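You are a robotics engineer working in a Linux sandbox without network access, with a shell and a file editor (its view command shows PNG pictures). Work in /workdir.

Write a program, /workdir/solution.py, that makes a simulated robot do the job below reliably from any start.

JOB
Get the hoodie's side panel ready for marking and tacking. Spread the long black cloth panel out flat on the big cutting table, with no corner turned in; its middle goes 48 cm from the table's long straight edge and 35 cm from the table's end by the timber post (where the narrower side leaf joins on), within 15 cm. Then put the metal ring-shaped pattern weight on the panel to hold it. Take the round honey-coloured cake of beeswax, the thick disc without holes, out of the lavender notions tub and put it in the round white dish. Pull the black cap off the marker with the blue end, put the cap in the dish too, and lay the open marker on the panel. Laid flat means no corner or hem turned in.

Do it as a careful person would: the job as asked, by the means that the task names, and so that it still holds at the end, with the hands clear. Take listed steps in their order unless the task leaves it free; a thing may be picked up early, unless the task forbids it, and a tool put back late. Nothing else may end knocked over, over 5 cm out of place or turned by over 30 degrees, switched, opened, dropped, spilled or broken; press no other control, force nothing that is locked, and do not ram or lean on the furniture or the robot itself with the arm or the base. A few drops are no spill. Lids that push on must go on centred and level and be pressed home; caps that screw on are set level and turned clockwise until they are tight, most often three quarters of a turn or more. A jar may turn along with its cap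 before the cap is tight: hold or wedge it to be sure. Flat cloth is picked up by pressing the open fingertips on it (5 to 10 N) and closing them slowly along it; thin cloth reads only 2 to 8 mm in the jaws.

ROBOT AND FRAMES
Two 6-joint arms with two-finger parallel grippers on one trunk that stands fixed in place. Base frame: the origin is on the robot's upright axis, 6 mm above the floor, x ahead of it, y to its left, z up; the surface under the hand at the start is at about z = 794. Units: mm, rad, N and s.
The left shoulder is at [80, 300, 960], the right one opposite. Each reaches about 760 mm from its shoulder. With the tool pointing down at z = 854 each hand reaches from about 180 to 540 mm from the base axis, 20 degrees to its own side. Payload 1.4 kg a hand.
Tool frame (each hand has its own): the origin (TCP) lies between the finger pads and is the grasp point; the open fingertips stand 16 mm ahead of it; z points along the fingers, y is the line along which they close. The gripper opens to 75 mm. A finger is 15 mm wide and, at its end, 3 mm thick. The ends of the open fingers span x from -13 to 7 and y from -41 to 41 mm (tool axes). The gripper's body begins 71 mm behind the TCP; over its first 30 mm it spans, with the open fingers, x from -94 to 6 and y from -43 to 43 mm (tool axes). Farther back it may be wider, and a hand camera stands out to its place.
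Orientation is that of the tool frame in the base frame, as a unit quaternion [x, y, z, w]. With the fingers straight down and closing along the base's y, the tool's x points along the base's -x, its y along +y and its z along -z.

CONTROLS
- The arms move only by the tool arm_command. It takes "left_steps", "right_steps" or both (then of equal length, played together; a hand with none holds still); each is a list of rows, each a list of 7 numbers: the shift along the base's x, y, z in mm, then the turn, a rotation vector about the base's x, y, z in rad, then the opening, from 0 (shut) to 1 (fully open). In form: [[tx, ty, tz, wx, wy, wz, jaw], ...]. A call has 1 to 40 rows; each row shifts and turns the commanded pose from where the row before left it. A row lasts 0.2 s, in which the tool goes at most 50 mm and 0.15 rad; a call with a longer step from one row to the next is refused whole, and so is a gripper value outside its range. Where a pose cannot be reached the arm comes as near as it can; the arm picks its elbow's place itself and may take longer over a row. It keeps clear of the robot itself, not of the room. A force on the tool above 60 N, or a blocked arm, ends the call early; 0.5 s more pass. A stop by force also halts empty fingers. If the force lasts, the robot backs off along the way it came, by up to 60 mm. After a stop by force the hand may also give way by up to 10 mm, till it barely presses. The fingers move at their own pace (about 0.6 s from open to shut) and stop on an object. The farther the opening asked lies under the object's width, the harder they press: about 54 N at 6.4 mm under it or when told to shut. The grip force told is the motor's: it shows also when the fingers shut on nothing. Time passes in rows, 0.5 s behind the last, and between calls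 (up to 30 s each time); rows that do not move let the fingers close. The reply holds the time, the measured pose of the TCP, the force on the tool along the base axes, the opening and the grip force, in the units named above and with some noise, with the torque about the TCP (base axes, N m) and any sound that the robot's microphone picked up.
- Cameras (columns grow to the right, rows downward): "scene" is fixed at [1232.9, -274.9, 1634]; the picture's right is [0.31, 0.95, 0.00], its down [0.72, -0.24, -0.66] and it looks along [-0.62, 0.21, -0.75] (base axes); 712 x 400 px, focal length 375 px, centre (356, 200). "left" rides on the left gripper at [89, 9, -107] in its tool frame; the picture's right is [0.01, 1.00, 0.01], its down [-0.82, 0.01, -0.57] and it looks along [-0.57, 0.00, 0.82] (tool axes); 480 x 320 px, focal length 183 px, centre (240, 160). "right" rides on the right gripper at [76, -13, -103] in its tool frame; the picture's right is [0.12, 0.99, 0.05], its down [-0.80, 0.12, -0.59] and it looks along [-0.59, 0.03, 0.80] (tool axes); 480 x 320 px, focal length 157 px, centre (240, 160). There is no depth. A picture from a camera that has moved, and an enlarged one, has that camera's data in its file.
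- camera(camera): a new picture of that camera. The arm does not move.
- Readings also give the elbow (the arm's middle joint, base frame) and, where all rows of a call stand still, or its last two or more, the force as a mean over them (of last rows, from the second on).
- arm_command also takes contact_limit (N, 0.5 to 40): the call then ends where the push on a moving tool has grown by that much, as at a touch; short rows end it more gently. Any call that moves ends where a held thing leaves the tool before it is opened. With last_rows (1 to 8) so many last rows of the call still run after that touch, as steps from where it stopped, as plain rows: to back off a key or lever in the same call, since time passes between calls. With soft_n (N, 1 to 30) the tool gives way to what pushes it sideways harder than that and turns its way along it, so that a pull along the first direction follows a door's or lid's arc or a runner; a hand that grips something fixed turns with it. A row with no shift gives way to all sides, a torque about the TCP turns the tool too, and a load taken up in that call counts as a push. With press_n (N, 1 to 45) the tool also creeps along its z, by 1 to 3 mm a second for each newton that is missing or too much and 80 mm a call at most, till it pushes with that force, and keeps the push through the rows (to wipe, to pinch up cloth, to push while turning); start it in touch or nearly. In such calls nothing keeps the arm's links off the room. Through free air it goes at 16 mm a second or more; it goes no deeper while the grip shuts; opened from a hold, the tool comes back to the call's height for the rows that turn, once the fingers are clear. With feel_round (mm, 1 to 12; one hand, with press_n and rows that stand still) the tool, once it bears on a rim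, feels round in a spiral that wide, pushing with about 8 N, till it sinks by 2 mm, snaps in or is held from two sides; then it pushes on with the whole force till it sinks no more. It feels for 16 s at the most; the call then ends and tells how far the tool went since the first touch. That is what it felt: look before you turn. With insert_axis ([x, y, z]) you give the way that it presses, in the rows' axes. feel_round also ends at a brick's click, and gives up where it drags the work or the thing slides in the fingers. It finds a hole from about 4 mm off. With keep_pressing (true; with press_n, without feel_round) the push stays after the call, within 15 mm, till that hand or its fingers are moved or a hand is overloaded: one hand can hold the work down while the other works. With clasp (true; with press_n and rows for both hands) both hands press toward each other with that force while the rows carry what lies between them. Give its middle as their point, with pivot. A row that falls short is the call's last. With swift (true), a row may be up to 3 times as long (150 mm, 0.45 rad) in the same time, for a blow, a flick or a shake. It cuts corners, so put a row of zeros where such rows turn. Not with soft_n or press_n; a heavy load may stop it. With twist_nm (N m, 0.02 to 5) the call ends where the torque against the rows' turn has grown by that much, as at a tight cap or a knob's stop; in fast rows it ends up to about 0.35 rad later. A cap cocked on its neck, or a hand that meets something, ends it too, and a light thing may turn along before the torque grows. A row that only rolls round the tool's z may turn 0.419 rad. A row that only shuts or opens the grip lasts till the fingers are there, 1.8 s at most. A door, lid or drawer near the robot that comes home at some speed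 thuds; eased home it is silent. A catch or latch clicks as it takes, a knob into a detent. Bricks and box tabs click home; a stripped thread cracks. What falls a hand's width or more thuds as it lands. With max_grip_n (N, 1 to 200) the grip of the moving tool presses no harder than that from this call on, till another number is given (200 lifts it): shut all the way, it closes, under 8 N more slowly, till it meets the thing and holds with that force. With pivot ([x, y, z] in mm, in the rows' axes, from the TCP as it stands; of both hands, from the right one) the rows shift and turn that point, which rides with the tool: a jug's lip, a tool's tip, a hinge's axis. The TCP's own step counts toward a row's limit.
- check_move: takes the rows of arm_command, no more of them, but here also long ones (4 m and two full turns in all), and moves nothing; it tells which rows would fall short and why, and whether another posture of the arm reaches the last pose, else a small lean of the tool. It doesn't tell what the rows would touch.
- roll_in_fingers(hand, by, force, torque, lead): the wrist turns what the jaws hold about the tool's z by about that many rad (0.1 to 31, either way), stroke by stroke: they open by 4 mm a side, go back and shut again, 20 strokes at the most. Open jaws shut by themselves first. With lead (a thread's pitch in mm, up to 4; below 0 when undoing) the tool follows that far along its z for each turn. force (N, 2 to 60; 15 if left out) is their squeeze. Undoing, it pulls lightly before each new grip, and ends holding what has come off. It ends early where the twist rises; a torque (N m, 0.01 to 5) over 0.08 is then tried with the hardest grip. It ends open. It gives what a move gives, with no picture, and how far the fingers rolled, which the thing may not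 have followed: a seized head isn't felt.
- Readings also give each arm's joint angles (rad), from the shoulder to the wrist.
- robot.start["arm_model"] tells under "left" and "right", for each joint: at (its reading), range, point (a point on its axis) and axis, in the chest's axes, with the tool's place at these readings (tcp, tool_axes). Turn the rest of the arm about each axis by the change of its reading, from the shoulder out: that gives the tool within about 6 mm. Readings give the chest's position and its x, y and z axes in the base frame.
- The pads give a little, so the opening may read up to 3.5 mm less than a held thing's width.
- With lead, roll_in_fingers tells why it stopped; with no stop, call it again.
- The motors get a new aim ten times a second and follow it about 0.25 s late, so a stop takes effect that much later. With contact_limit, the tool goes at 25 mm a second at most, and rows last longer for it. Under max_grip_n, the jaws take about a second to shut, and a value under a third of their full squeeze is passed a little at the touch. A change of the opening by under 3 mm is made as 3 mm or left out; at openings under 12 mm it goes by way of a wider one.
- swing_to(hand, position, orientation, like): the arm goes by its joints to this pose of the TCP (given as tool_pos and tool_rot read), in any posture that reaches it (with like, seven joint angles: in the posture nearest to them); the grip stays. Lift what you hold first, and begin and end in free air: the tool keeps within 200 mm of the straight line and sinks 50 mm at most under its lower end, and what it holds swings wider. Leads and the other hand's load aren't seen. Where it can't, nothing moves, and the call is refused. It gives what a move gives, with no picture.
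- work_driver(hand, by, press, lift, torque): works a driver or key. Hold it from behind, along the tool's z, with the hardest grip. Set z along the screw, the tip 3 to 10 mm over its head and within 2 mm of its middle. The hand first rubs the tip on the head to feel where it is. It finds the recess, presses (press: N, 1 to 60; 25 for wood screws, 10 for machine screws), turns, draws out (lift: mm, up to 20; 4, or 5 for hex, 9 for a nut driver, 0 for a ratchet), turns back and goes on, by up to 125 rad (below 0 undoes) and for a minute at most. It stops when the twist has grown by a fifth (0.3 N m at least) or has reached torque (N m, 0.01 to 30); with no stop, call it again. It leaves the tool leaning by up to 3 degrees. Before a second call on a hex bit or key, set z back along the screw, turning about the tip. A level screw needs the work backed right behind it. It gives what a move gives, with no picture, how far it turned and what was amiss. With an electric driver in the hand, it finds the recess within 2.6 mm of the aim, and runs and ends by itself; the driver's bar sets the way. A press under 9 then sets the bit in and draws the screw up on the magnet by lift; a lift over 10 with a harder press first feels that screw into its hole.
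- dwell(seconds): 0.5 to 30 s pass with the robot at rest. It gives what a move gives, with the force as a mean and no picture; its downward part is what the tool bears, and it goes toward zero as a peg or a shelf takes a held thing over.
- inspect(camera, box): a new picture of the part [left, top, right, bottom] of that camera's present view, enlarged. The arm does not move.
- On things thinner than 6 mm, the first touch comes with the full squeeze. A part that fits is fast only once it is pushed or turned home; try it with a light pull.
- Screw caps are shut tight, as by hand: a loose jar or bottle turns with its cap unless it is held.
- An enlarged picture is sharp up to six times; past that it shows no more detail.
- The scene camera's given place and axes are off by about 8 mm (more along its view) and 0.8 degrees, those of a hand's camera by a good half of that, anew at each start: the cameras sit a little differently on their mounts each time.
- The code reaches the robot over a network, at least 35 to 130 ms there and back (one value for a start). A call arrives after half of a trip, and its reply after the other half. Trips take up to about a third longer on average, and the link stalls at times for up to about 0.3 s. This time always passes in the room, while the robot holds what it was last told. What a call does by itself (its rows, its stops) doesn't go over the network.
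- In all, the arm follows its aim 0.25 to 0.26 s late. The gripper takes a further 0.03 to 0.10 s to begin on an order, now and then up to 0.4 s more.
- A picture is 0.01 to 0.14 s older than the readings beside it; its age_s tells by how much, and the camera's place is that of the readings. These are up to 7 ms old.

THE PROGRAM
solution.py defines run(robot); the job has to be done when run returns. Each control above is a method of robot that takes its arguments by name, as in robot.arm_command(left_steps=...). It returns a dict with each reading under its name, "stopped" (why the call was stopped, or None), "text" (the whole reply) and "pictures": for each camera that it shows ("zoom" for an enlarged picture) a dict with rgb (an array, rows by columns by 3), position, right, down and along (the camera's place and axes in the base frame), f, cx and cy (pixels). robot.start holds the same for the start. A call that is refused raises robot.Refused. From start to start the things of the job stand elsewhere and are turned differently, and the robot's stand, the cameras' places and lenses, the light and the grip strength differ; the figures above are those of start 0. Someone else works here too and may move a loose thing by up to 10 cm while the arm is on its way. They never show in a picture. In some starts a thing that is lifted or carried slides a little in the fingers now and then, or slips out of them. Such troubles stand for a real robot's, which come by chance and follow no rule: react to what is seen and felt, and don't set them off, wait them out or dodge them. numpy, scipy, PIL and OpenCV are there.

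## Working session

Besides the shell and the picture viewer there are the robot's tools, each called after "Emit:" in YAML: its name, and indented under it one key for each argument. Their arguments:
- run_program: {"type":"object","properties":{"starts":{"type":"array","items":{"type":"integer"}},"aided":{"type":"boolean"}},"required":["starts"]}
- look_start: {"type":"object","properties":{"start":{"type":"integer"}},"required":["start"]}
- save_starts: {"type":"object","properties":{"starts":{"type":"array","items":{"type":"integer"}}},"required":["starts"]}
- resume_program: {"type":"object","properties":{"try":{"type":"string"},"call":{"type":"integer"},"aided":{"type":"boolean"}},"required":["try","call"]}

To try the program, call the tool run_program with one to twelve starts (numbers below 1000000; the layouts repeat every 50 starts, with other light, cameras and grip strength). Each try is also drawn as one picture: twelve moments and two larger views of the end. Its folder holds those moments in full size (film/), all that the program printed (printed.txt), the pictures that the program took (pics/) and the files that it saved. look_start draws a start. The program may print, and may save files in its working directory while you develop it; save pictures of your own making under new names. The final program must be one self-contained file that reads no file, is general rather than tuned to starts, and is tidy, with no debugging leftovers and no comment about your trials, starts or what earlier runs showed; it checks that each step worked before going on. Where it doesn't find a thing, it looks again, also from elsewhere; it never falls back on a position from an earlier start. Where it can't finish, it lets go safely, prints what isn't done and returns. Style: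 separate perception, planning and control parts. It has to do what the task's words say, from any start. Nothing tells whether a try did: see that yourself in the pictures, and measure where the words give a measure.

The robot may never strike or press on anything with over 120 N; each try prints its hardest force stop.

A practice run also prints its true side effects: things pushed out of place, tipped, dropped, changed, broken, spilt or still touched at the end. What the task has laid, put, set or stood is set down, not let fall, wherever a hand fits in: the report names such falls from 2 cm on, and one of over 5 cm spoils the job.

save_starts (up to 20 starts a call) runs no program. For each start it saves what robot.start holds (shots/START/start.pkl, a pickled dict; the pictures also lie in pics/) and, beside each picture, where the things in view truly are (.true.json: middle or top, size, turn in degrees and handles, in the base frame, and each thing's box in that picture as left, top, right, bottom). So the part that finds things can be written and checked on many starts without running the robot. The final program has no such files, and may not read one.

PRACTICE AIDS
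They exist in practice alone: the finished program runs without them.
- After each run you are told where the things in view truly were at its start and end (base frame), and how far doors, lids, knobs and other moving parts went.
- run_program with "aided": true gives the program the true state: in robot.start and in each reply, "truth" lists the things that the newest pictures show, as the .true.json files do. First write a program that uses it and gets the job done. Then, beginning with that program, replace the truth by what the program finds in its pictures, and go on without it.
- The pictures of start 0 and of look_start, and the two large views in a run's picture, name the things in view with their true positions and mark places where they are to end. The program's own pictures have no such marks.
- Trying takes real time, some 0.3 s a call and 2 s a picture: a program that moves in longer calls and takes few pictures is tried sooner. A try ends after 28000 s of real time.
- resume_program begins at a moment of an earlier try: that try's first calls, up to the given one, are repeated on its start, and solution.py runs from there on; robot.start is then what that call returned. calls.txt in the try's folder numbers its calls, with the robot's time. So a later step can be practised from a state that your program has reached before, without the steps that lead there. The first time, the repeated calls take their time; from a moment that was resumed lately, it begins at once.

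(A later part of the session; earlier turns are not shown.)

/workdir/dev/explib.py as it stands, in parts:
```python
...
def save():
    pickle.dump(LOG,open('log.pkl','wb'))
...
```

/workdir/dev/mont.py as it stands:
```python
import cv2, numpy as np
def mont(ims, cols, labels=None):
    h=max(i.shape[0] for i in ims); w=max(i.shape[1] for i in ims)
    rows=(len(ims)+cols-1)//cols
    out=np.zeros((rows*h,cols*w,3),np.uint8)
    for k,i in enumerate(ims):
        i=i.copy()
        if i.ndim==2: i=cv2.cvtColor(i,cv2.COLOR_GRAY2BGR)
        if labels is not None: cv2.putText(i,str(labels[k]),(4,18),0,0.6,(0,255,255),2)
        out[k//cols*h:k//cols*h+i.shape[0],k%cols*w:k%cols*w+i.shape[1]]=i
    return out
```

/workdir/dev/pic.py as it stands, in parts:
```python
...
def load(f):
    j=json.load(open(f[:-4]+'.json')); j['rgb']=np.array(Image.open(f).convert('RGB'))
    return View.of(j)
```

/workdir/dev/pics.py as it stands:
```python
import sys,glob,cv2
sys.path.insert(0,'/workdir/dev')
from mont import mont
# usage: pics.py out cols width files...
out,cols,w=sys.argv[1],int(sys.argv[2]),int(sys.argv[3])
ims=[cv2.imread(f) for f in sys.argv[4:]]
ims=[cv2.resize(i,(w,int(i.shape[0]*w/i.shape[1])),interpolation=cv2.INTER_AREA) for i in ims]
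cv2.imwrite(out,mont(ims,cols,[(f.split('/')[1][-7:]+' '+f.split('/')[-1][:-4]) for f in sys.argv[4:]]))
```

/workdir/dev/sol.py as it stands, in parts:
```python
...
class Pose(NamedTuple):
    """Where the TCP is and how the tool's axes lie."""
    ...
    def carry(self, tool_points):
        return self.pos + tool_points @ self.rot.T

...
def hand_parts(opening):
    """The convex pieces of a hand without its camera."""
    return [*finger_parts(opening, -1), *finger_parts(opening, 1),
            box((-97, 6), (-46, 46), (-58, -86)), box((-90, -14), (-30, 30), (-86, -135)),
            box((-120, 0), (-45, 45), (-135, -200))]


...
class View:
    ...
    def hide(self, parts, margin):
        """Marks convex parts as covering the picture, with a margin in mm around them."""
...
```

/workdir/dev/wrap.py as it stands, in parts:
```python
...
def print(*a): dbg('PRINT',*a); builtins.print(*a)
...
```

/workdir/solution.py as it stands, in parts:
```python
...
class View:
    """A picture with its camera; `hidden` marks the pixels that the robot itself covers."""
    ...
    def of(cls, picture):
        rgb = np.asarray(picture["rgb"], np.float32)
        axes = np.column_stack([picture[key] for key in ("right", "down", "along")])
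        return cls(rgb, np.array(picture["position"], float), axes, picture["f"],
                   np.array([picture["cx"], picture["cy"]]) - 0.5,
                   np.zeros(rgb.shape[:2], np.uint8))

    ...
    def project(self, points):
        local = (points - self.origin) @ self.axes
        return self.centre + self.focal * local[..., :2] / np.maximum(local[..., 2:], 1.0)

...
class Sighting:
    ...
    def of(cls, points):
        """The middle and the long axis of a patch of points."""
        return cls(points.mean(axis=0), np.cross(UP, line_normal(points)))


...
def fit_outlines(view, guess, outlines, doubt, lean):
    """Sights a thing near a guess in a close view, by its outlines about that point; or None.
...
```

View /workdir/runs/047_start44/film.png

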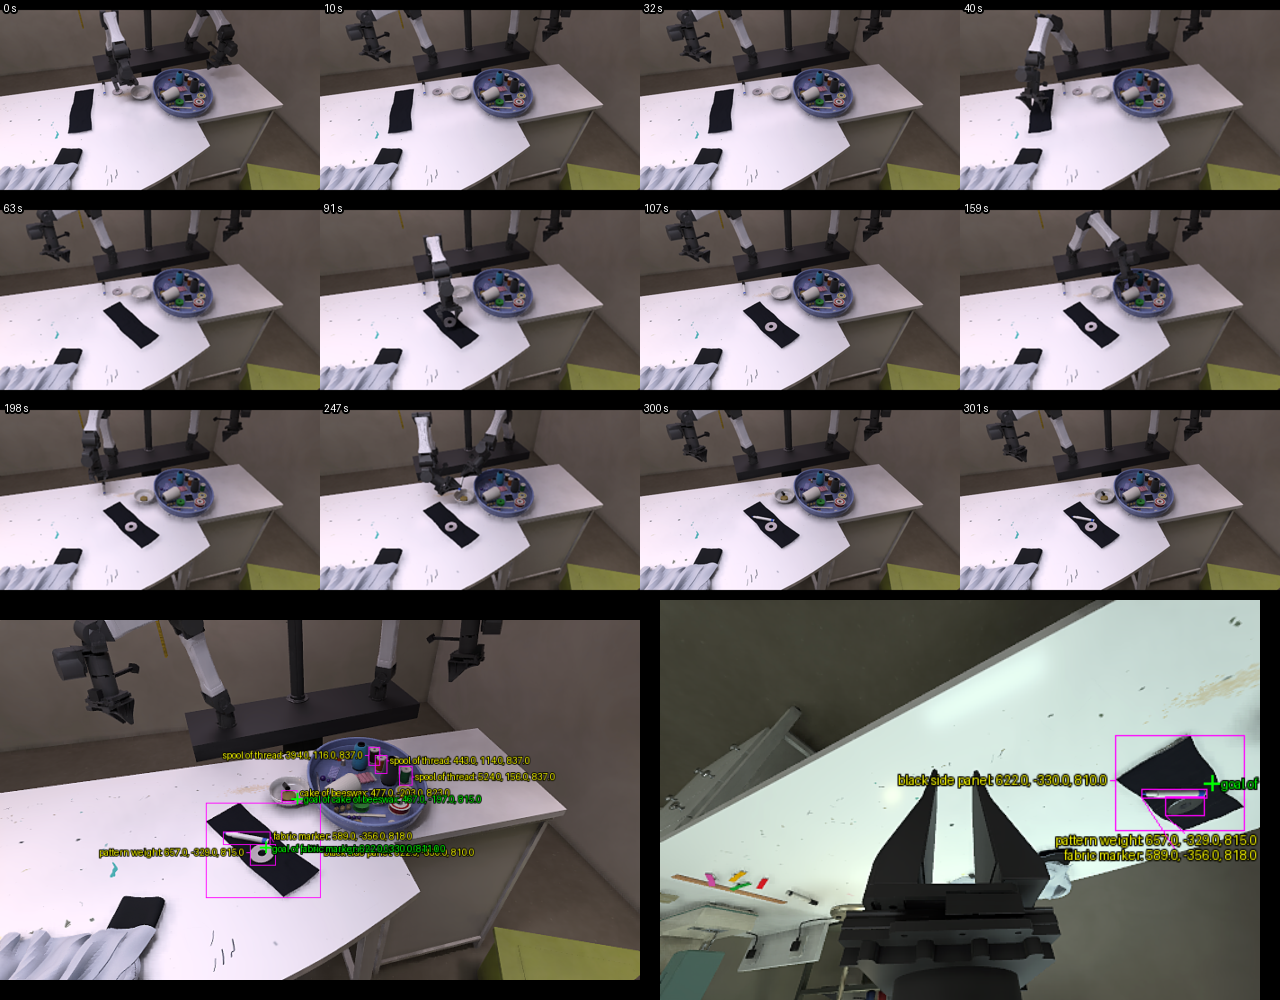

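View /workdir/runs/047_start41/film.png

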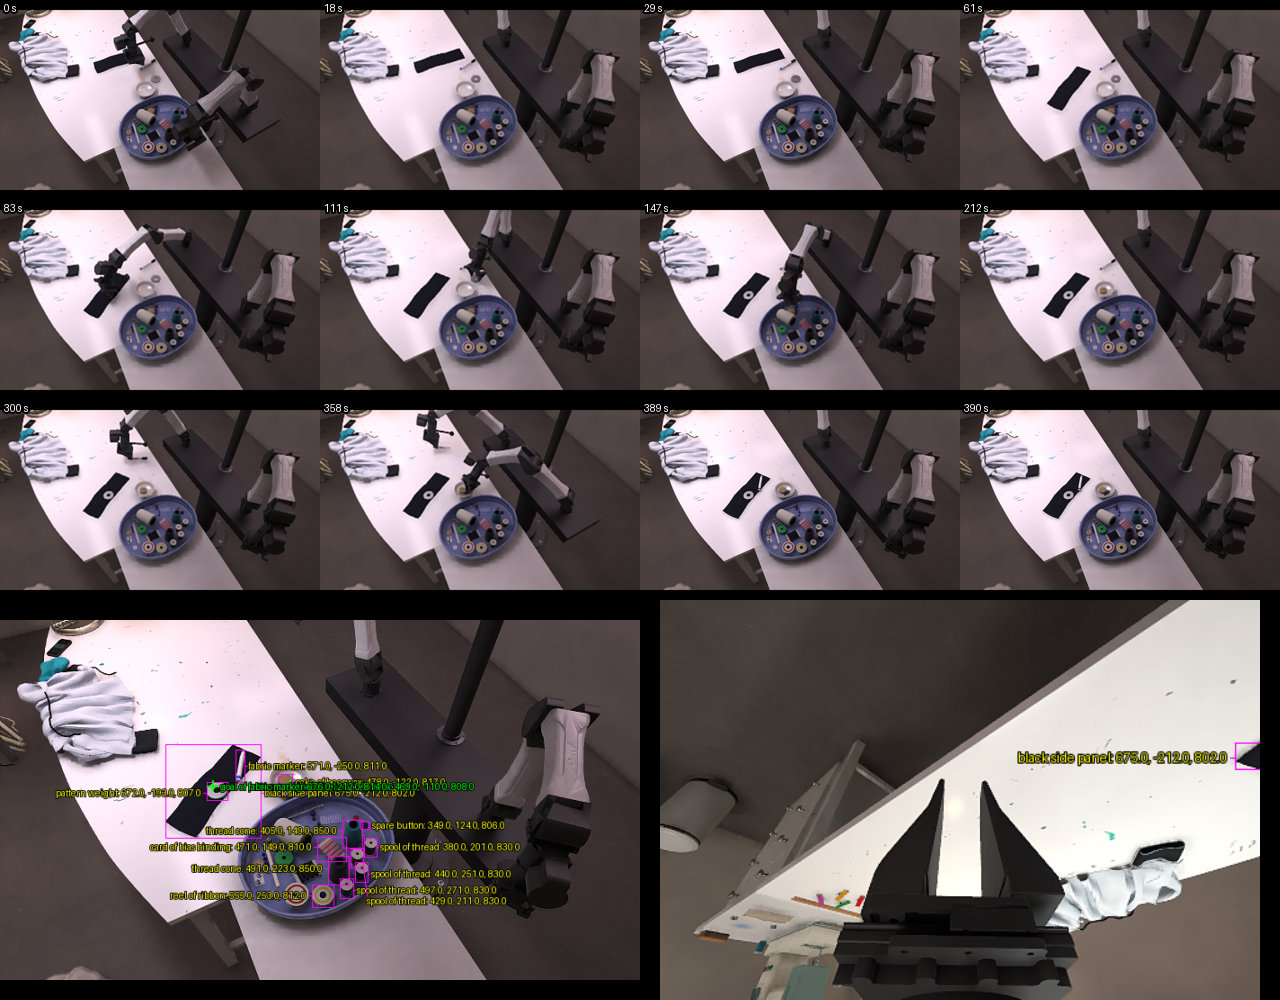

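```bash
cd /workdir && cat > dev/t_fd.py <<'E'
import sys, json, numpy as np, cv2
sys.path.insert(0,'.')
from PIL import Image
import solution as S
np.set_printoptions(precision=1, suppress=True)
p=sys.argv[1]
d=json.load(open(p+'.json'))
d['rgb']=np.array(Image.open(p+'.png').convert('RGB'))
v=S.View.of(d)
g=np.array([float(a) for a in sys.argv[2:5]])
im=cv2.resize(d['rgb'],None,fx=2,fy=2)
for doubt,c in ((25,(255,0,0)),(12.5,(0,255,0))):
    s=S.fit_outlines(v,g,[S.DISH_RADIUS*S.COMPASS],[40,40,doubt],7*S.DEG)
    print(doubt, s and (s.pos-g, s.up))
    if s:
        o=S.DISH_RADIUS*S.COMPASS; o=o-(o@s.up/s.up[2])[:,None]*S.UP
        for q in (2*v.project(s.pos+o)).round().astype(int): cv2.circle(im,tuple(q),1,c,-1)
Image.fromarray(im).save('view/fd.png')
E
python3 dev/t_fd.py runs/047_start44/pics/142_right 428 -209 842
python3 dev/pics.py view/p41.png 3 480 runs/047_start41/pics/{203,205,207,257,259,261}_left.png
sed -n 172,215p runs/047_start41/calls.txt | tr '\n' ';'; echo; sed -n 116,135p runs/047_start44/calls.txt | tr '\n' ';'
```

```text
25 (array([9.6, 3.2, 3.6]), array([-0. , -0.1,  1. ]))
12.5 (array([10.2,  3.1,  3.5]), array([-0. , -0.1,  1. ]))
172 228.6 s arm_command;173 232.7 s arm_command;174 233.6 s arm_command;175 238.7 s arm_command;176 240.1 s arm_command;177 240.2 s camera;178 241.3 s arm_command;179 241.4 s camera;180 242.6 s arm_command;181 242.6 s camera;182 249.4 s arm_command;183 250.4 s arm_command;184 251.7 s arm_command;185 252.7 s arm_command;186 253.7 s arm_command;187 255.2 s arm_command;188 257.3 s dwell;189 258.6 s arm_command;190 259.4 s arm_command;191 260.4 s arm_command;192 261.4 s arm_command;193 267.0 s arm_command;194 270.7 s arm_command;195 271.9 s arm_command;196 272.9 s arm_command;197 273.8 s arm_command;198 274.6 s arm_command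;199 275.4 s arm_command;200 276.1 s arm_command;201 276.9 s arm_command;202 277.9 s arm_command;203 279.2 s arm_command;204 280.6 s arm_command;205 284.2 s arm_command;206 284.2 s inspect;207 288.3 s arm_command;208 288.3 s camera;209 289.2 s arm_command;210 289.2 s camera;211 290.4 s arm_command;212 291.5 s arm_command;213 292.3 s arm_command;214 293.1 s arm_command;215 293.8 s arm_command;
116 170.2 s arm_command;117 171.3 s arm_command;118 172.5 s arm_command;119 173.7 s arm_command;120 176.6 s arm_command;121 176.7 s camera;122 179.2 s arm_command;123 181.2 s arm_command;124 183.2 s arm_command;125 184.0 s arm_command;126 185.1 s arm_command;127 187.9 s arm_command;128 189.3 s arm_command;129 194.6 s arm_command;130 194.7 s inspect;131 194.9 s inspect;132 195.2 s inspect;133 198.3 s arm_command;134 198.4 s camera;135 199.3 s arm_command;
```

View /workdir/view/fd.png

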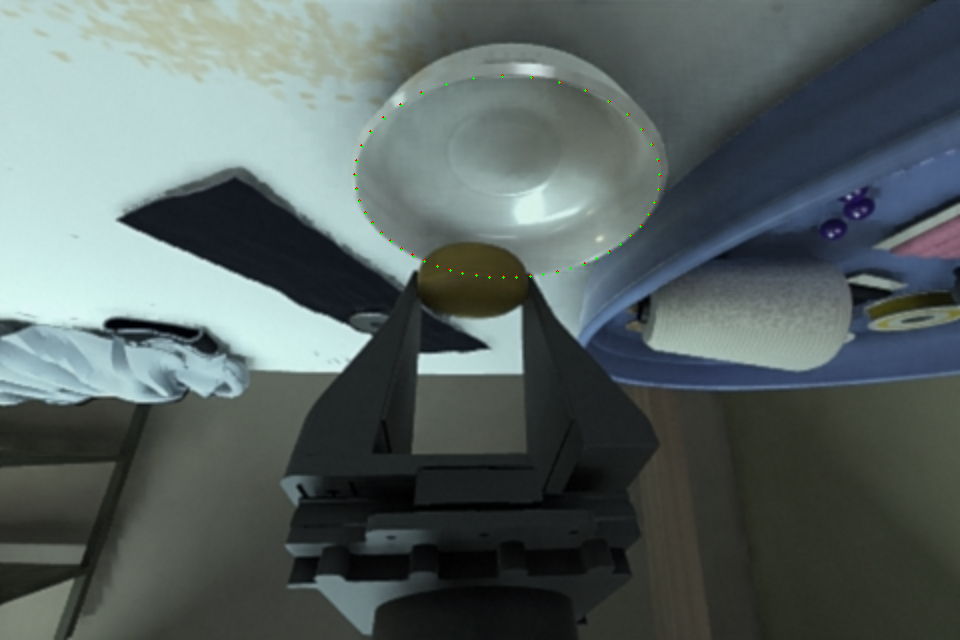

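View /workdir/view/p41.png

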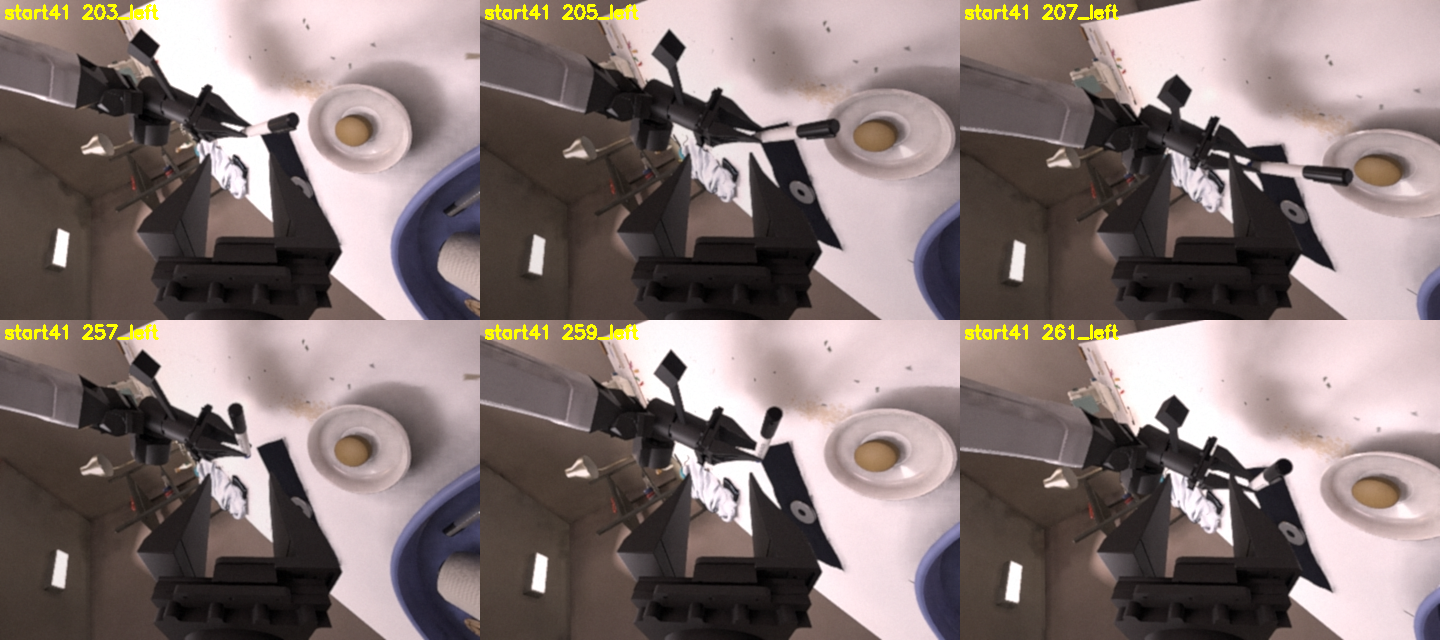

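```bash
cd /workdir && cp solution.py dev/final_047.py && ./build.sh dev/none.py && grep -n "def set_down" -A42 src/60_job.py && grep -n "def touch_down" -B1 -A75 src/50_control.py && grep -n "def move_wax" -A22 src/60_job.py
```

```text
327:    def set_down(self, arm, pose, late=25):
328-        """Lowers what a hand holds until it bears, at most `late` below the pose, and lets go."""
329-        kind, spine, _ = arm.load
330-        if arm.touch_down(pose, 10, late):
331-            arm.ease()
332-        points = arm.pose.carry(spine)
333-        arm.open_to(arm.opening + 10)
334-        axis = kind.ends and unit(flat(points[-1] - points[0]))
335-        place = points[0] - kind.ends[0] * axis if kind.ends else points[0]
336-        self.bench.things[kind] = Sighting(place, axis)
337-        arm.lift_off(45)
338-
339-    def put_aside(self, arm, keep_clear=None):
340-        """Sets what a hand holds down on a bare spot of the table."""
341-        bench, (kind, spine, tilt) = self.bench, arm.load
342-        keep_clear = bench.panel.outline if keep_clear is None else keep_clear
343-        obstacles = bench.obstacles() + [Obstacle(keep_clear, 0, bench.table_z)]
344-        spot = need(plan_spare_spot(arm.chain, spine, tilt, self.rig.right.chain, bench.table_z,
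345-                                    obstacles), f"there is no bare spot for the {kind.name}")
346-        bench.park(self.rig.other(arm))
347-        bench.travel(arm, spot.shifted(35 * UP))
348-        self.set_down(arm, spot)
349-        bench.park(arm)
350-
351-    def put_on_panel(self, arm, plan_spot):
352-        """Sets what a hand holds down on the panel, following the panel if that is moved."""
353-        bench = self.bench
354-        for _ in range(3):
355-            middle = at_height(bench.panel.middle, bench.table_z + 2)
356-            panel = bench.panel.moved(middle, bench.panel.yaw)
357-            spot = need(plan_spot(panel), f"the panel has no spot for the {arm.load.kind.name}")
358-            bench.travel(arm, spot.shifted(35 * UP))
359-            now = match_panel(self.rig.scene_view(), panel)
360-            if not now or norm(now.middle - panel.middle) < 12:
361-                break
362-            bench.panel = now
363-        self.set_down(arm, spot)
364-
365-    def put_in_dish(self, arm, plan_spot, late):
366-        """Sets what a hand holds down in the dish, as the hand's own camera sees the dish."""
367-        bench = self.bench
368-        for _ in range(4):
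369-            dish = bench.recall(DISH)
89-
90:    def touch_down(self, pose, early, late):
91-        """Lowers the hand onto a pose, feeling from `early` above it to `late` below it.
92-
93-        The hand has touched when it stays behind its sinking aim; tells whether it has.
94-        """
95-        self.move(pose.shifted((early + 12) * UP))
96-        self.move(pose.shifted(early * UP), 6.0)
97-        return self.sink(pose, late)
98-
99-    def sink(self, pose, late):
100-        free_lag, borne = self.pose.pos[2] - self.aim.pos[2], 0.0
101-        while self.pose.pos[2] > pose.pos[2] - late:
102-            before = self.pose.pos
103-            self.line(Pose(self.aim.pos + 0.7 * flat(pose.pos - before) - 5 * UP,
104-                           turn(0.5 * turn_of(pose.rot @ self.pose.rot.T)) @ self.aim.rot), 6.0)
105-            lag = self.pose.pos[2] - self.aim.pos[2]
106-            if before[2] - self.pose.pos[2] > 3:
107-                free_lag = lag
108-            borne = lag - free_lag
109-            if borne > 8 and lag > 12 or self.reading("wrist_force")[2] > 10:
110-                return True
111-        return False
112-
113-    def ease(self):
114-        """Lets up on what the hand stands on."""
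115-        self.line(self.aim.shifted(6 * UP))
116-
117-    def lift_off(self, height):
118-        """Takes the load off the fingertips where they are, then rises."""
119-        here = self.pose
120-        self.play(self.aim.line_to(here, 10.0) + here.line_to(here.shifted(8 * UP), 8.0))
121-        self.move(self.chain.within_reach(here.shifted(height * UP)) or here)
122-
123-    def push(self, poses, force, pace=8.0):
124-        """Goes through the poses while pushing on what the hand touches with this force."""
125-        aims = [self.aim]
126-        for pose in poses:
127-            aim = self.chain.pushing(pose, force)
128-            if aim is None:
129-                raise Trouble(f"the {self.name} hand cannot push there")
130-            aims += aims[-1].line_to(aim, pace)
131-        self.play(aims[1:])
132-
133-    def shove(self, shift):
134-        """Takes along what the fingertips press on, until they have gone this far."""
135-        way, end = unit(shift), self.pose.pos + shift
136-        for most in (norm(shift), *[12] * 7):
137-            to_go = (end - self.pose.pos) @ way
138-            if to_go > 1.5:
139-                self.line(self.aim.shifted(min(to_go, most) * way), 2.0)
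140-
141-    def open_to(self, opening):
142-        self.jaw, self.load = min(opening, MAX_OPENING), None
143-        self.play([self.aim])
144-
145-    def grip(self, load):
146-        """Shuts the fingers on a thing; lets go again if they do not stop at its width."""
147-        self.jaw = 0.0
148-        self.play([self.aim] * 4, max_grip_n=load.kind.grip_force)
149-        shut = self.opening
150-        if abs(shut - 2 * load.kind.radius) > 5:
151-            self.open_to(shut + 12)
152-            raise Trouble(f"the fingers shut to {shut:.0f} mm, which is not the {load.kind.name}")
153-        self.load = load
154-
155-
156-class Rig:
157-    """The robot: its latest readings, its two arms and its cameras."""
158-
159-    def __init__(self, robot):
160-        self.robot, self.readings = robot, robot.start
161-        self.arms = self.left, self.right = Arm(self, "left"), Arm(self, "right")
162-        self.scene_camera = View.of(robot.start["pictures"]["scene"])
163-        self.scene_shift = np.zeros(3)
164-        self.heard_pop = False
165-
520:    def move_wax(self):
521-        """Sets the wax on the dish's floor, a little to one side to leave room for the cap."""
522-        def plan_spot(dish):
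523-            away = unit(flat(dish.pos - self.left.chain.foot))
524-            return plan_wax_spot(arm.chain, dish.pos + 5 * away - (DISH_HEIGHT - DISH_FLOOR) * UP,
525-                                 arm.load.tilt, self.bench.obstacles(WAX, DISH))
526-
527-        arm = self.handler.fetch(WAX, self.reaching_dish([self.right, self.left], WAX_TILT))
528-        self.handler.put_in_dish(arm, plan_spot, 25)
529-
530-    # ---- The marker
531-
532-    def pull_cap(self):
533-        holder, puller = self.right, self.left
534-        if holder.holds(MARKER):
535-            self.handler.put_aside(holder)            # to take a fresh hold
536-        self.handler.fetch(MARKER, [holder], plan_marker_grasp)
537-        self.bench.travel(holder, Meeting.barrel)
538-        holder.settle(Meeting.barrel, 3)
539-        self.grip_cap()
540-        start = puller.pose
541-        self.uncapped = need(self.rig.pull_apart(puller, holder, Meeting.to_tip),
542-                             "the cap does not come off")
```

Emit:
run_program:
  starts: [44]
  aided: true

```text
start 44: the program ran to its end; ended at 307 s after 214 calls; force stops 0; side effects: none; picture: runs/048_start44/film.png
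truly, at the start (base frame, mm): black side panel middle [428.0, -550.0, 810.0], its own corners [[270.0, -467.0, 809.0], [252.0, -578.0, 809.0], [586.0, -627.0, 809.0], [603.0, -516.0, 809.0]], 100% lying open; left end of the cutting table top [702.0, -341.0, 808.0], turned -97.0 degrees; pattern weight middle [347.0, -336.0, 812.0], turned 145.0 degrees; cake of beeswax middle [471.0, -80.0, 820.0], turned -138.0 degrees; sorting dish top [428.0, -209.0, 815.0], turned -84.0 degrees; fabric marker middle [289.0, -409.0, 816.0], turned -94.0 degrees; sorting dish middle [428.0, -209.0, 826.0], turned -84.0 degrees; spool of thread middle [464.0, 146.0, 837.0], turned -101.0 degrees; spool of thread middle [394.0, 112.0, 837.0], turned -101.0 degrees; spool of thread middle [524.0, 151.0, 837.0], turned -101.0 degrees; spool of thread middle [443.0, 110.0, 837.0], turned -101.0 degrees; marker cap middle [234.0, -404.0, 816.0], turned -94.0 degrees; chalk pencil middle [441.0, -102.0, 817.0], turned 81.0 degrees; thread cone middle [507.0, 107.0, 857.0], turned -101.0 degrees; big purple bead middle [426.0, -80.0, 820.0], turned -101.0 degrees; thread cone middle [405.0, 56.0, 857.0], turned -101.0 degrees
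truly, at the end (base frame, mm): black side panel middle [625.0, -330.0, 810.0], its own corners [[446.0, -338.0, 809.0], [488.0, -442.0, 809.0], [798.0, -318.0, 809.0], [757.0, -213.0, 809.0]], 100% lying open; left end of the cutting table top [702.0, -341.0, 808.0], turned -97.0 degrees; pattern weight middle [660.0, -331.0, 815.0], turned 162.0 degrees; cake of beeswax middle [442.0, -211.0, 823.0], turned -149.0 degrees; sorting dish top [437.0, -210.0, 815.0], turned -82.0 degrees; fabric marker middle [582.0, -357.0, 818.0], turned -35.0 degrees; spool of thread middle [394.0, 112.0, 837.0], turned -101.0 degrees; spool of thread middle [443.0, 110.0, 837.0], turned -101.0 degrees
```

```bash
cd /workdir && grep -n "put_in_dish<move_wax" -B1 runs/048_start44/trace.txt | cut -c1-190; grep -n "def plan_wax_spot" -A26 src/40_plan.py; grep -n "WAX_\|DISH_" src/10_base.py src/30_find.py src/40_plan.py | grep "=" | head -20 | cut -c1-150; cat dev/capdrop.py; python3 dev/pics.py view/p44.png 3 480 runs/047_start44/pics/{119_right,142_right,153_zoom}.png $(ls runs/048_start44/pics/*_right.png | tail -4 | head -2)
```

```text
131-[123] t=179 r n=3 [448.1 -68.5 895.5] lag [-1.4 -1.4 -8.2] [-0.4  0.9  0.1] F [ 2.5  0.7 -1.7] T [ 0.4 -0.1  0.6] o 42.6 line<move<take<take_with_any<fetch<move_wax<attemp
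132:[124] t=182 r n=11 [ 433.2 -221.5  888. ] lag [ 0.6 -0.6  5.1] [-0.2 -0.4 -0.3] F [-0.5  0.1  1.4] T [-0.6 -0.1 -0.5] o 42.6 travel<put_in_dish<move_wax<attempt
133-[125] rim 0.3503263154804337 [-3.4 11.9 16.5] [1.3 3.1]
134:[126] t=184 r n=3 [ 430.5 -210.4  855.3] lag [ 1.9 -2.   4.1] [ 0.1 -0.3  0.1] F [-0.3 -0.7  3.6] T [-0.1  0.9  0. ] o 42.6 line<move<touch_down<set_down<put_in_dish<move_wax
135:[127] t=185 r n=2 [ 429.3 -208.8  844.3] lag [ 2.  -1.8  4.1] [ 0.1 -0.2  0.3] F [ 0.1 -1.7  2.1] T [-0.2  0.5  0.6] o 42.6 line<move<touch_down<set_down<put_in_dish<move_wax
136:[128] t=186 r n=1 [ 428.9 -207.8  838.8] lag [ 1.7 -0.6  3.6] [ 0.2 -0.1  0.3] F [ 1.9 -0.5  2.4] T [0.1 1.  0.8] o 42.6 line<sink<touch_down<set_down<put_in_dish<move_wax
137:[129] t=186 r n=1 [ 431.  -207.1  837.3] lag [3.6 0.9 7.1] [ 0.5 -0.9  0.2] F [0.5 0.  3.8] T [-0.1  1.3  0.4] o 42.6 line<sink<touch_down<set_down<put_in_dish<move_wax
138:[130] t=187 r n=1 [ 433.9 -206.6  837.3] lag [ 7.7  2.8 12.1] [ 0.8 -2.   0. ] F [-0.1 -0.1  3.6] T [-0.1  0.9  0.1] o 42.6 line<sink<touch_down<set_down<put_in_dish<move_wax
139:[131] t=188 r n=1 [ 434.  -206.7  837.7] lag [7.8 2.7 6.5] [ 0.8 -2.   0. ] F [-0.3 -0.1  1.7] T [0.3 0.7 0.5] o 42.6 line<ease<set_down<put_in_dish<move_wax<attempt
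140:[132] t=189 r n=1 [ 433.1 -207.   837.3] lag [6.9 2.4 6.1] [ 0.7 -1.8  0.1] F [-1.1 -0.4  1.8] T [ 0.6 -0.8  0.1] o 52.6 open_to<set_down<put_in_dish<move_wax<attempt
141:[133] t=190 r n=3 [ 429.1 -208.5  838.3] lag [-4.  -1.5 -7. ] [-0.2  0.9 -0.1] F [-0.6  0.2 -2.5] T [ 0.2 -0.6 -0.1] o 52.6 lift_off<set_down<put_in_dish<move_wax<attempt
142:[134] t=192 r n=4 [ 434.4 -206.9  883.8] lag [-2.7 -1.4 -5.5] [-0.2  0.8 -0.2] F [ 1.2 -0.7 -5.5] T [-0.2 -0.8  0.3] o 52.6 line<move<lift_off<set_down<put_in_dish<move_wax<a
250:def plan_wax_spot(chain, spot, tilt, obstacles):
251-    outward = yaw_of(spot - chain.foot)
252-    poses = ((4 * abs(yaw) + 60 * more, standing(spot, attitude(outward + yaw, tilt + more)))
253-             for yaw in np.arange(-60, 61, 10) * DEG for more in degrees(0, 4, 8))
254-    return plan_pose(chain, poses, WAX_OPENING, obstacles)
255-
256-
257-def plan_cap_spot(chain, dish, wax, cap, obstacles):
258-    """The pose that lays the cap into the dish beside the wax; `cap` is its axis in the hand.
259-
260-    The fingertips stop just short of the sloping wall, for the light dish rocks at a touch there.
261-    """
262-    hand, options = hand_points(30), []
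263-    outward, table_z = yaw_of(dish - chain.foot), dish[2] - DISH_HEIGHT
264-    for side, yaw, tilt, roll in itertools.product(
265-            COMPASS[::3], np.arange(-30, 76, 15) * DEG, np.arange(20, 46, 5) * DEG,
266-            degrees(0, -15, -30)):
267-        spot, rot = dish + 25 * side - 7 * UP, attitude(outward + yaw, tilt, roll)
268-        axis = rot @ unit(cap[-1] - cap[0])
269-        score = (min(norm(flat(spot - wax)), 38) - 8 * abs(axis @ side) - 25 * abs(axis[2])
270-                 - 8 * abs(roll))
271-        options.append((score, Pose.putting(cap.mean(axis=0), spot, rot)))
272-    return next((pose for pose in ranked(options)
273-                 if chain.reaches(pose.shifted(20 * heading(outward)), pose.shifted(35 * UP))
274-                 and clearance(pose.carry(hand), obstacles) > 15
275-                 and pose.carry(CAMERA_PARTS[0])[:, 2].min() > table_z + 18), None)
276-
src/10_base.py:32:WAX_RADIUS, WAX_TOP_RADIUS, WAX_HEIGHT = 22.0, 20.8, 16.0
src/10_base.py:33:WAX_PROFILE = ((19.5, 0), (21.4, 2.5), (21.4, 13.5), (19.5, 16))      # radius, depth under its top
src/10_base.py:34:DISH_RADIUS, DISH_HEIGHT, DISH_FLOOR = 58.5, 36.0, 7.0
src/30_find.py:330:        dish = fit_outlines(view, guess, [DISH_RADIUS * COMPASS], [40, 40, doubt], 7 * DEG)
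src/30_find.py:338:    plan = Plan(view, dish - DISH_HEIGHT / 2 * UP, 1.5 * DISH_RADIUS, 1.0)
src/30_find.py:339:    rim = view.on_plane(view.project(dish + (DISH_RADIUS - 3) * COMPASS), plan.corner[2])
src/30_find.py:349:    plain = (plan.share(honey_mask(plan), WAX_RADIUS - 5) > 0.8) & (plan.share(holes, 9) < 0.03)
src/30_find.py:357:        body = np.vstack([radius * COMPASS - depth * UP for radius, depth in WAX_PROFILE])
src/40_plan.py:12:WAX_OPENING, WAX_TILT = 54.0, 30 * DEG
src/40_plan.py:172:    foot = wax.pos - WAX_HEIGHT * UP
src/40_plan.py:179:    poses = ((cost + 30 * abs(tilt - WAX_TILT), standing(foot, attitude(yaw, tilt)))
src/40_plan.py:263:    outward, table_z = yaw_of(dish - chain.foot), dish[2] - DISH_HEIGHT
import pickle,glob,sys,numpy as np
for d in sorted(sum((glob.glob('/workdir/runs/'+p) for p in sys.argv[1:]),[])):
    try: L=pickle.load(open(d+'/log.pkl','rb'))
    except Exception: continue
    T={}; seq=[]
    for i,(tag,r) in enumerate(L):
        for x in r.get('truth') or []:
            if 'centre' in x: T[x['name']]=(np.array(x['centre']),x.get('tilt'),i)
        seq.append((tag,dict(T),r))
    for i,(tag,t,r) in enumerate(seq):
        if tag.startswith('open_to<set_down<put_in_dish<move_cap'):
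            j=i
            while 'travel' not in seq[j][0]: j-=1
            d0=seq[j][1]['sorting dish'][0]; b=seq[i-1][1]; a=seq[min(i+3,len(seq)-1)][1]
            tilt=max(seq[k][1]['sorting dish'][1] for k in range(j,i))
            cap=b.get('marker cap'); fresh=cap and cap[2]>=i-2
            hand='left' if seq[i-1][2]['left_tool_pos'][2]<870 else 'right'
            print(d.split('/')[-1].replace('_start','/'),'tilt',tilt,'ease' if 'ease' in seq[i-1][0] else '    ','cap',(cap[0]-d0).astype(int) if fresh else '?','drop',int(cap[0][2]-a['marker cap'][0][2]) if fresh else '?','tcp',(np.array(seq[i-1][2][hand+'_tool_pos'])-d0).round().astype(int),'dishmove',round(np.linalg.norm((a['sorting dish'][0]-d0)[:2])))
```

View /workdir/view/p44.png

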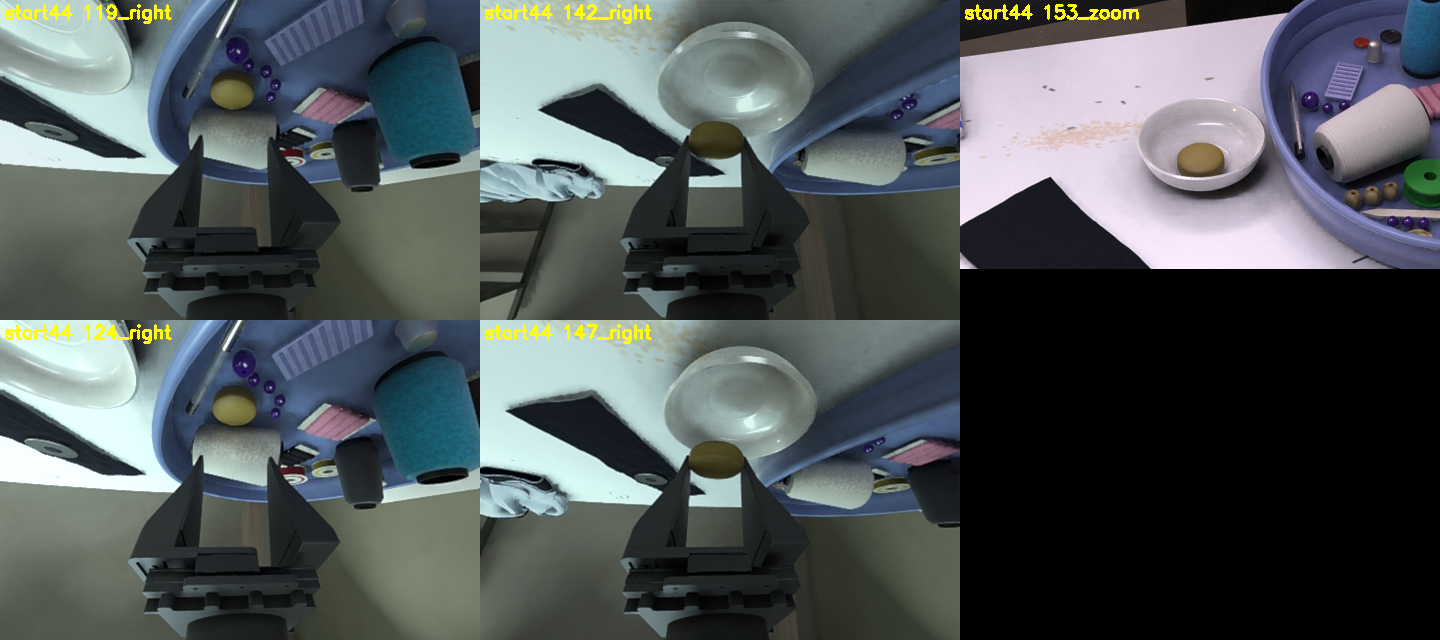

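```bash
cd /workdir && grep -n "find_dish\|camera_shift" runs/048_start44/trace.txt | cut -c1-150 | head -8; cat dev/calls.py; grep -n "def mask_arms" -A18 src/50_control.py; cat dev/none.py | head -60
```

```text
9:[10] find_camera_shift None
11:[12] find_camera_shift None
13:[14] find_camera_shift [ 1.1 -3.5  2.5]
16:[17] find_camera_shift [ 4.7 -0.4 -3.1]
25:[27] find_dish Sighting(pos=array([ 434.8, -216.7,  830. ]), axis=None, up=None)
144:[136] find_dish Sighting(pos=array([ 437.8, -214.4,  848.5]), axis=None, up=None)
145:[137] find_dish Sighting(pos=array([ 437.7, -214.5,  848.5]), axis=None, up=None)
197:[189] find_dish Sighting(pos=array([ 443. , -216.1,  843.8]), axis=None, up=None)
import sys,pickle,glob,numpy as np,cv2
sys.path.insert(0,'/workdir/dev')
import sol
from sol import *
sol.dbg=lambda *a:None
np.set_printoptions(precision=1,suppress=True,linewidth=200)
def calls(pat,name,tagpart=''):
    for d in sorted(glob.glob('/workdir/runs/'+pat)):
        try: C=pickle.load(open(d+'/calls.pkl','rb')); L=pickle.load(open(d+'/log.pkl','rb'))
        except Exception: continue
        T={}; j=0
        for i,n,v,a in C:
            while j<=i:
                for x in L[j][1].get('truth') or []: T[x['name']]=x
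                j+=1
            if n==name and tagpart in L[i][0]:
                v=View(**v); v.rgb=v.rgb.astype(np.float32)
                yield d.split('/')[-1].replace('_start','/')+f':{i}',v,a,dict(T),(L[i][0],next(L[k][1] for k in range(i,-1,-1) if 'right_tool_rot' in L[k][1]))
def show(ims,labels,cols,out='/workdir/view/a.png',w=None):
    from PIL import Image
    o=[]
    for im,l in zip(ims,labels):
        im=np.clip(im,0,255).astype(np.uint8)
        if w: im=cv2.resize(im,(w,int(w*im.shape[0]/im.shape[1])),interpolation=cv2.INTER_AREA if w<im.shape[1] else cv2.INTER_CUBIC)
        im=im.copy(); cv2.putText(im,l,(3,12),0,0.4,(255,0,0),1); o.append(im)
    h=max(i.shape[0] for i in o); W=max(i.shape[1] for i in o); o=[np.pad(i,((0,h-i.shape[0]),(0,W-i.shape[1]),(0,0))) for i in o]
    while len(o)%cols: o.append(np.zeros_like(o[0]))
    Image.fromarray(np.vstack([np.hstack(o[i:i+cols]) for i in range(0,len(o),cols)])).save(out)
220:    def mask_arms(self, view, arms, carrier=None):
221-        for arm in arms:
222-            parts = [arm.pose.carry(part) for part in hand_parts(arm.opening)]
223-            if arm is not carrier:
224-                joints = arm.chain.links(arm.reading("joint angles")[arm.chain.used])[0]
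225-                girth = box(*[(-35, 35)] * 3)
226-                parts += [arm.pose.carry(part) for part in CAMERA_PARTS]
227-                parts += [np.vstack([a + girth, b + girth]) for a, b in zip(joints, joints[1:5])]
228-            view.hide(parts, 3 if arm is carrier else 20)
229-        return view
230-
231-    def hand_view(self, arm, mask_other=True):
232-        view = View.of(self.robot.camera(camera=arm.name)["pictures"][arm.name])
233-        if arm.camera_shift is not None:
234-            view.origin += arm.pose.rot @ arm.camera_shift
235-        return self.mask_arms(view, self.arms if mask_other else [arm], arm)
236-
237-    def scene_view(self, near=None, half_size=0.0):
238-        """The scene camera's view, or the part of it around a place, enlarged."""
```

```bash
cd /workdir && sed -n 246,264p src/30_find.py; grep -n "def note" -A16 src/60_job.py; grep -n "def recall" -A10 src/60_job.py; grep -n "def locate" -A32 src/60_job.py; grep -n "table_z *[-+]\?= \|table_z, .* = " src/60_job.py; grep -n "table" runs/048_start44/trace.txt | cut -c1-170 | head; cat > dev/t_fd.py <<'E'
import sys, json, numpy as np, cv2, pickle
sys.path.insert(0,'dev')
from PIL import Image
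import final_047 as S
from scipy.spatial.transform import Rotation as R
np.set_printoptions(precision=1, suppress=True)
p='runs/047_start44/pics/142_right'
d=json.load(open(p+'.json')); d0=json.load(open('runs/047_start44/pics/000_right.json'))
L=pickle.load(open('runs/048_start44/log.pkl','rb')); r=L[0][1]
R0=R.from_quat(r['right_tool_rot']).as_matrix(); p0=np.array(r['right_tool_pos'])
ax=lambda d: np.column_stack([d[k] for k in ('right','down','along')])
Rt=ax(d)@ax(d0).T@R0; pt=np.array(d['position'])-Rt@R0.T@(np.array(d0['position'])-p0)
print(L[0][0],pt)
d['rgb']=np.array(Image.open(p+'.png').convert('RGB'))
v=S.View.of(d); v.origin+=Rt@[4.7,-0.4,-3.1]
pose=S.Pose(pt,Rt); v.hide([pose.carry(q) for q in S.hand_parts(42.6)],3)
im=cv2.resize(d['rgb'],None,fx=2,fy=2)
rng=np.random.default_rng(1)
for k in range(8):
  g=np.array([434.8,-216.7,830])+(k>0)*rng.normal(0,2,3)
  for doubt,c in ((25,(255,0,0)),(12.5,(0,255,0))):
    s=S.fit_outlines(v,g,[S.DISH_RADIUS*S.COMPASS],[40,40,doubt],7*S.DEG)
    print(doubt, s and (s.pos, s.pos-g, s.up),end=' | ')
    if s and k==0:
        o=S.DISH_RADIUS*S.COMPASS; o=o-(o@s.up/s.up[2])[:,None]*S.UP
        for q in (2*v.project(s.pos+o)).round().astype(int): cv2.circle(im,tuple(q),1,c,-1)
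  print()
Image.fromarray(im).save('view/fd.png')
E
python3 dev/t_fd.py
```

```text
def best_circle(view, plan, score_at, least):
    """The best round thing in a plan, or None if its score is under `least`.

    A thing that looks too large is nearer than the plan's height, so a close view also tells
    how high it lies. `score_at` gives the scores of all cells for an apparent scale.
    """
    steps = int(np.clip(HEIGHT_DOUBT / (view.origin[2] - plan.corner[2]), 0, 0.25) / 0.02) + 1
    scales = np.exp(0.02 * np.arange(-steps, steps + 1))
    scores = np.array([score_at(scale) for scale in scales])
    if scores.max() < least:
        return None
    cell = np.unravel_index(scores.argmax(), scores.shape)[1:]
    close = np.linalg.norm(plan.points - plan.points[cell], axis=2) < 5
    weights = np.maximum(scores[:, close] - 0.8 * scores.max(), 0) ** 2
    place = np.average(plan.points[close], axis=0, weights=weights.sum(axis=0))
    scale = np.average(scales, weights=weights.sum(axis=1)) if steps > 6 else 1.0
    return Sighting(view.origin + (place - view.origin) / scale)


88:    def note(self, kind, view, near=None):
89-        """Looks for a thing in a view, and remembers where it is if it is there."""
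90-        if kind is WAX:                               # the floor has much the same colour
91-            view = without_floor(view, self.edge, self.end, self.tub)
92-        else:
93-            view = without_notions(view, self.tub)
94-        thing = kind.find(view, self.table_z + kind.top, near)
95-        if not thing or not -10 < beyond(self.edge).aside(thing.pos) < WORK_DEPTH:
96-            return None
97-        self.things[kind] = thing
98-        return thing
99-
100-    def glance(self, kind):
101-        """Looks for a thing with the scene camera: where it was, then all over the table."""
102-        known = self.things.get(kind)
103-        middle = np.array([420.0, self.tub[:, 1].min() - 190, self.table_z])
104-        return (known and self.note(kind, self.rig.scene_view(known.pos, 130), known.pos)
136:    def recall(self, kind):
137-        """Where a thing was last seen."""
138-        return self.things.get(kind) or self.locate(kind)
139-
140-    def look_into_dish(self, mask_of):
141-        """A thing of some colour in the dish, by the scene camera or else by a hand's; or None."""
142-        dish = self.locate(DISH)
143-        for view in itertools.chain([self.rig.scene_view(dish.pos, 130)],
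144-                                    itertools.islice(self.lookouts(dish.pos), 2)):
145-            dish = self.note(DISH, view, dish.pos) or dish
146-            thing = find_in_dish(view, dish.pos, mask_of)
130:    def locate(self, kind):
131-        """Where a thing is now."""
132-        known = self.things.get(kind)
133-        usual = self.tub.mean(axis=0) - [0, 80, 0] if kind is WAX else WORK_MIDDLE
134-        return self.glance(kind) or self.search(kind, known.pos if known else usual)
135-
136-    def recall(self, kind):
137-        """Where a thing was last seen."""
138-        return self.things.get(kind) or self.locate(kind)
139-
140-    def look_into_dish(self, mask_of):
141-        """A thing of some colour in the dish, by the scene camera or else by a hand's; or None."""
142-        dish = self.locate(DISH)
143-        for view in itertools.chain([self.rig.scene_view(dish.pos, 130)],
144-                                    itertools.islice(self.lookouts(dish.pos), 2)):
145-            dish = self.note(DISH, view, dish.pos) or dish
146-            thing = find_in_dish(view, dish.pos, mask_of)
147-            if thing:
148-                return thing
149-        return None
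150-
151-    def first_seen(self, find, near, name):
152-        """What a finder sees with the scene camera, or else with a hand's camera."""
153-        self.park()
154-        for view in itertools.chain([self.rig.scene_view()], self.lookouts(near)):
155-            found = find(view, self.table_z)
156-            if found is not None:
157-                return found, view
158-        raise Trouble(f"the {name} is nowhere to be seen")
159-
160-    def see_panel(self):
161-        def find(view, table_z):                      # the floor is dark too
162-            return find_panel(without_floor(view, self.edge, self.end, self.tub), table_z)
52:        self.table_z = TABLE_Z
215:        self.table_z += rise
6:[7] find_table_end [785.8  -6.6 794. ]
start [ 434.  -218.2  887. ]
25 (array([ 432.4, -205.5,  846.1]), array([-2.4, 11.2, 16.1]), array([-0. , -0.1,  1. ])) | 12.5 (array([ 440.4, -208.7,  827.1]), array([ 5.6,  8. , -2.9]), array([0.1, 0. , 1. ])) | 
25 (array([ 430. , -204.1,  846.7]), array([-2.2, 10.8, 15.8]), array([-0., -0.,  1.])) | 12.5 (array([ 440.8, -208.8,  826.9]), array([ 8.6,  6.1, -4. ]), array([0.1, 0. , 1. ])) | 
25 (array([ 430.1, -204.2,  847.1]), array([-3.6, 11.4, 16.4]), array([-0., -0.,  1.])) | 12.5 (array([ 440.5, -208.6,  827.2]), array([ 6.7,  6.9, -3.6]), array([0.1, 0. , 1. ])) | 
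25 (array([ 430.7, -204.3,  846.6]), array([-4.7, 12.3, 15.5]), array([-0., -0.,  1.])) | 12.5 (array([ 439.7, -208.7,  827.9]), array([ 4.3,  8. , -3.2]), array([0.1, 0. , 1. ])) | 
25 (array([ 432.5, -205.6,  846. ]), array([-0.8, 11.5, 17. ]), array([-0.1, -0.1,  1. ])) | 12.5 (array([ 439.9, -208.8,  827.4]), array([ 6.6,  8.2, -1.6]), array([0.1, 0. , 1. ])) | 
25 (array([ 446.5, -203.2,  808.7]), array([ 10.5,  13.4, -20.7]), array([ 0. , -0.1,  1. ])) | 12.5 (array([ 440.1, -208.7,  827.4]), array([ 4.1,  7.9, -2. ]), array([0.1, 0. , 1. ])) | 
25 (array([ 432.4, -205.6,  845.6]), array([-0.8, 11.6, 15.6]), array([-0. , -0.1,  1. ])) | 12.5 (array([ 440.4, -208.6,  827.2]), array([ 7.1,  8.7, -2.9]), array([0.1, 0. , 1. ])) | 
25 (array([ 431.7, -205.2,  845.9]), array([-2.6,  8.9, 13.9]), array([-0. , -0.1,  1. ])) | 12.5 (array([ 433.4, -205.5,  844.5]), array([-0.9,  8.6, 12.5]), array([-0. , -0.1,  1. ])) | 
```

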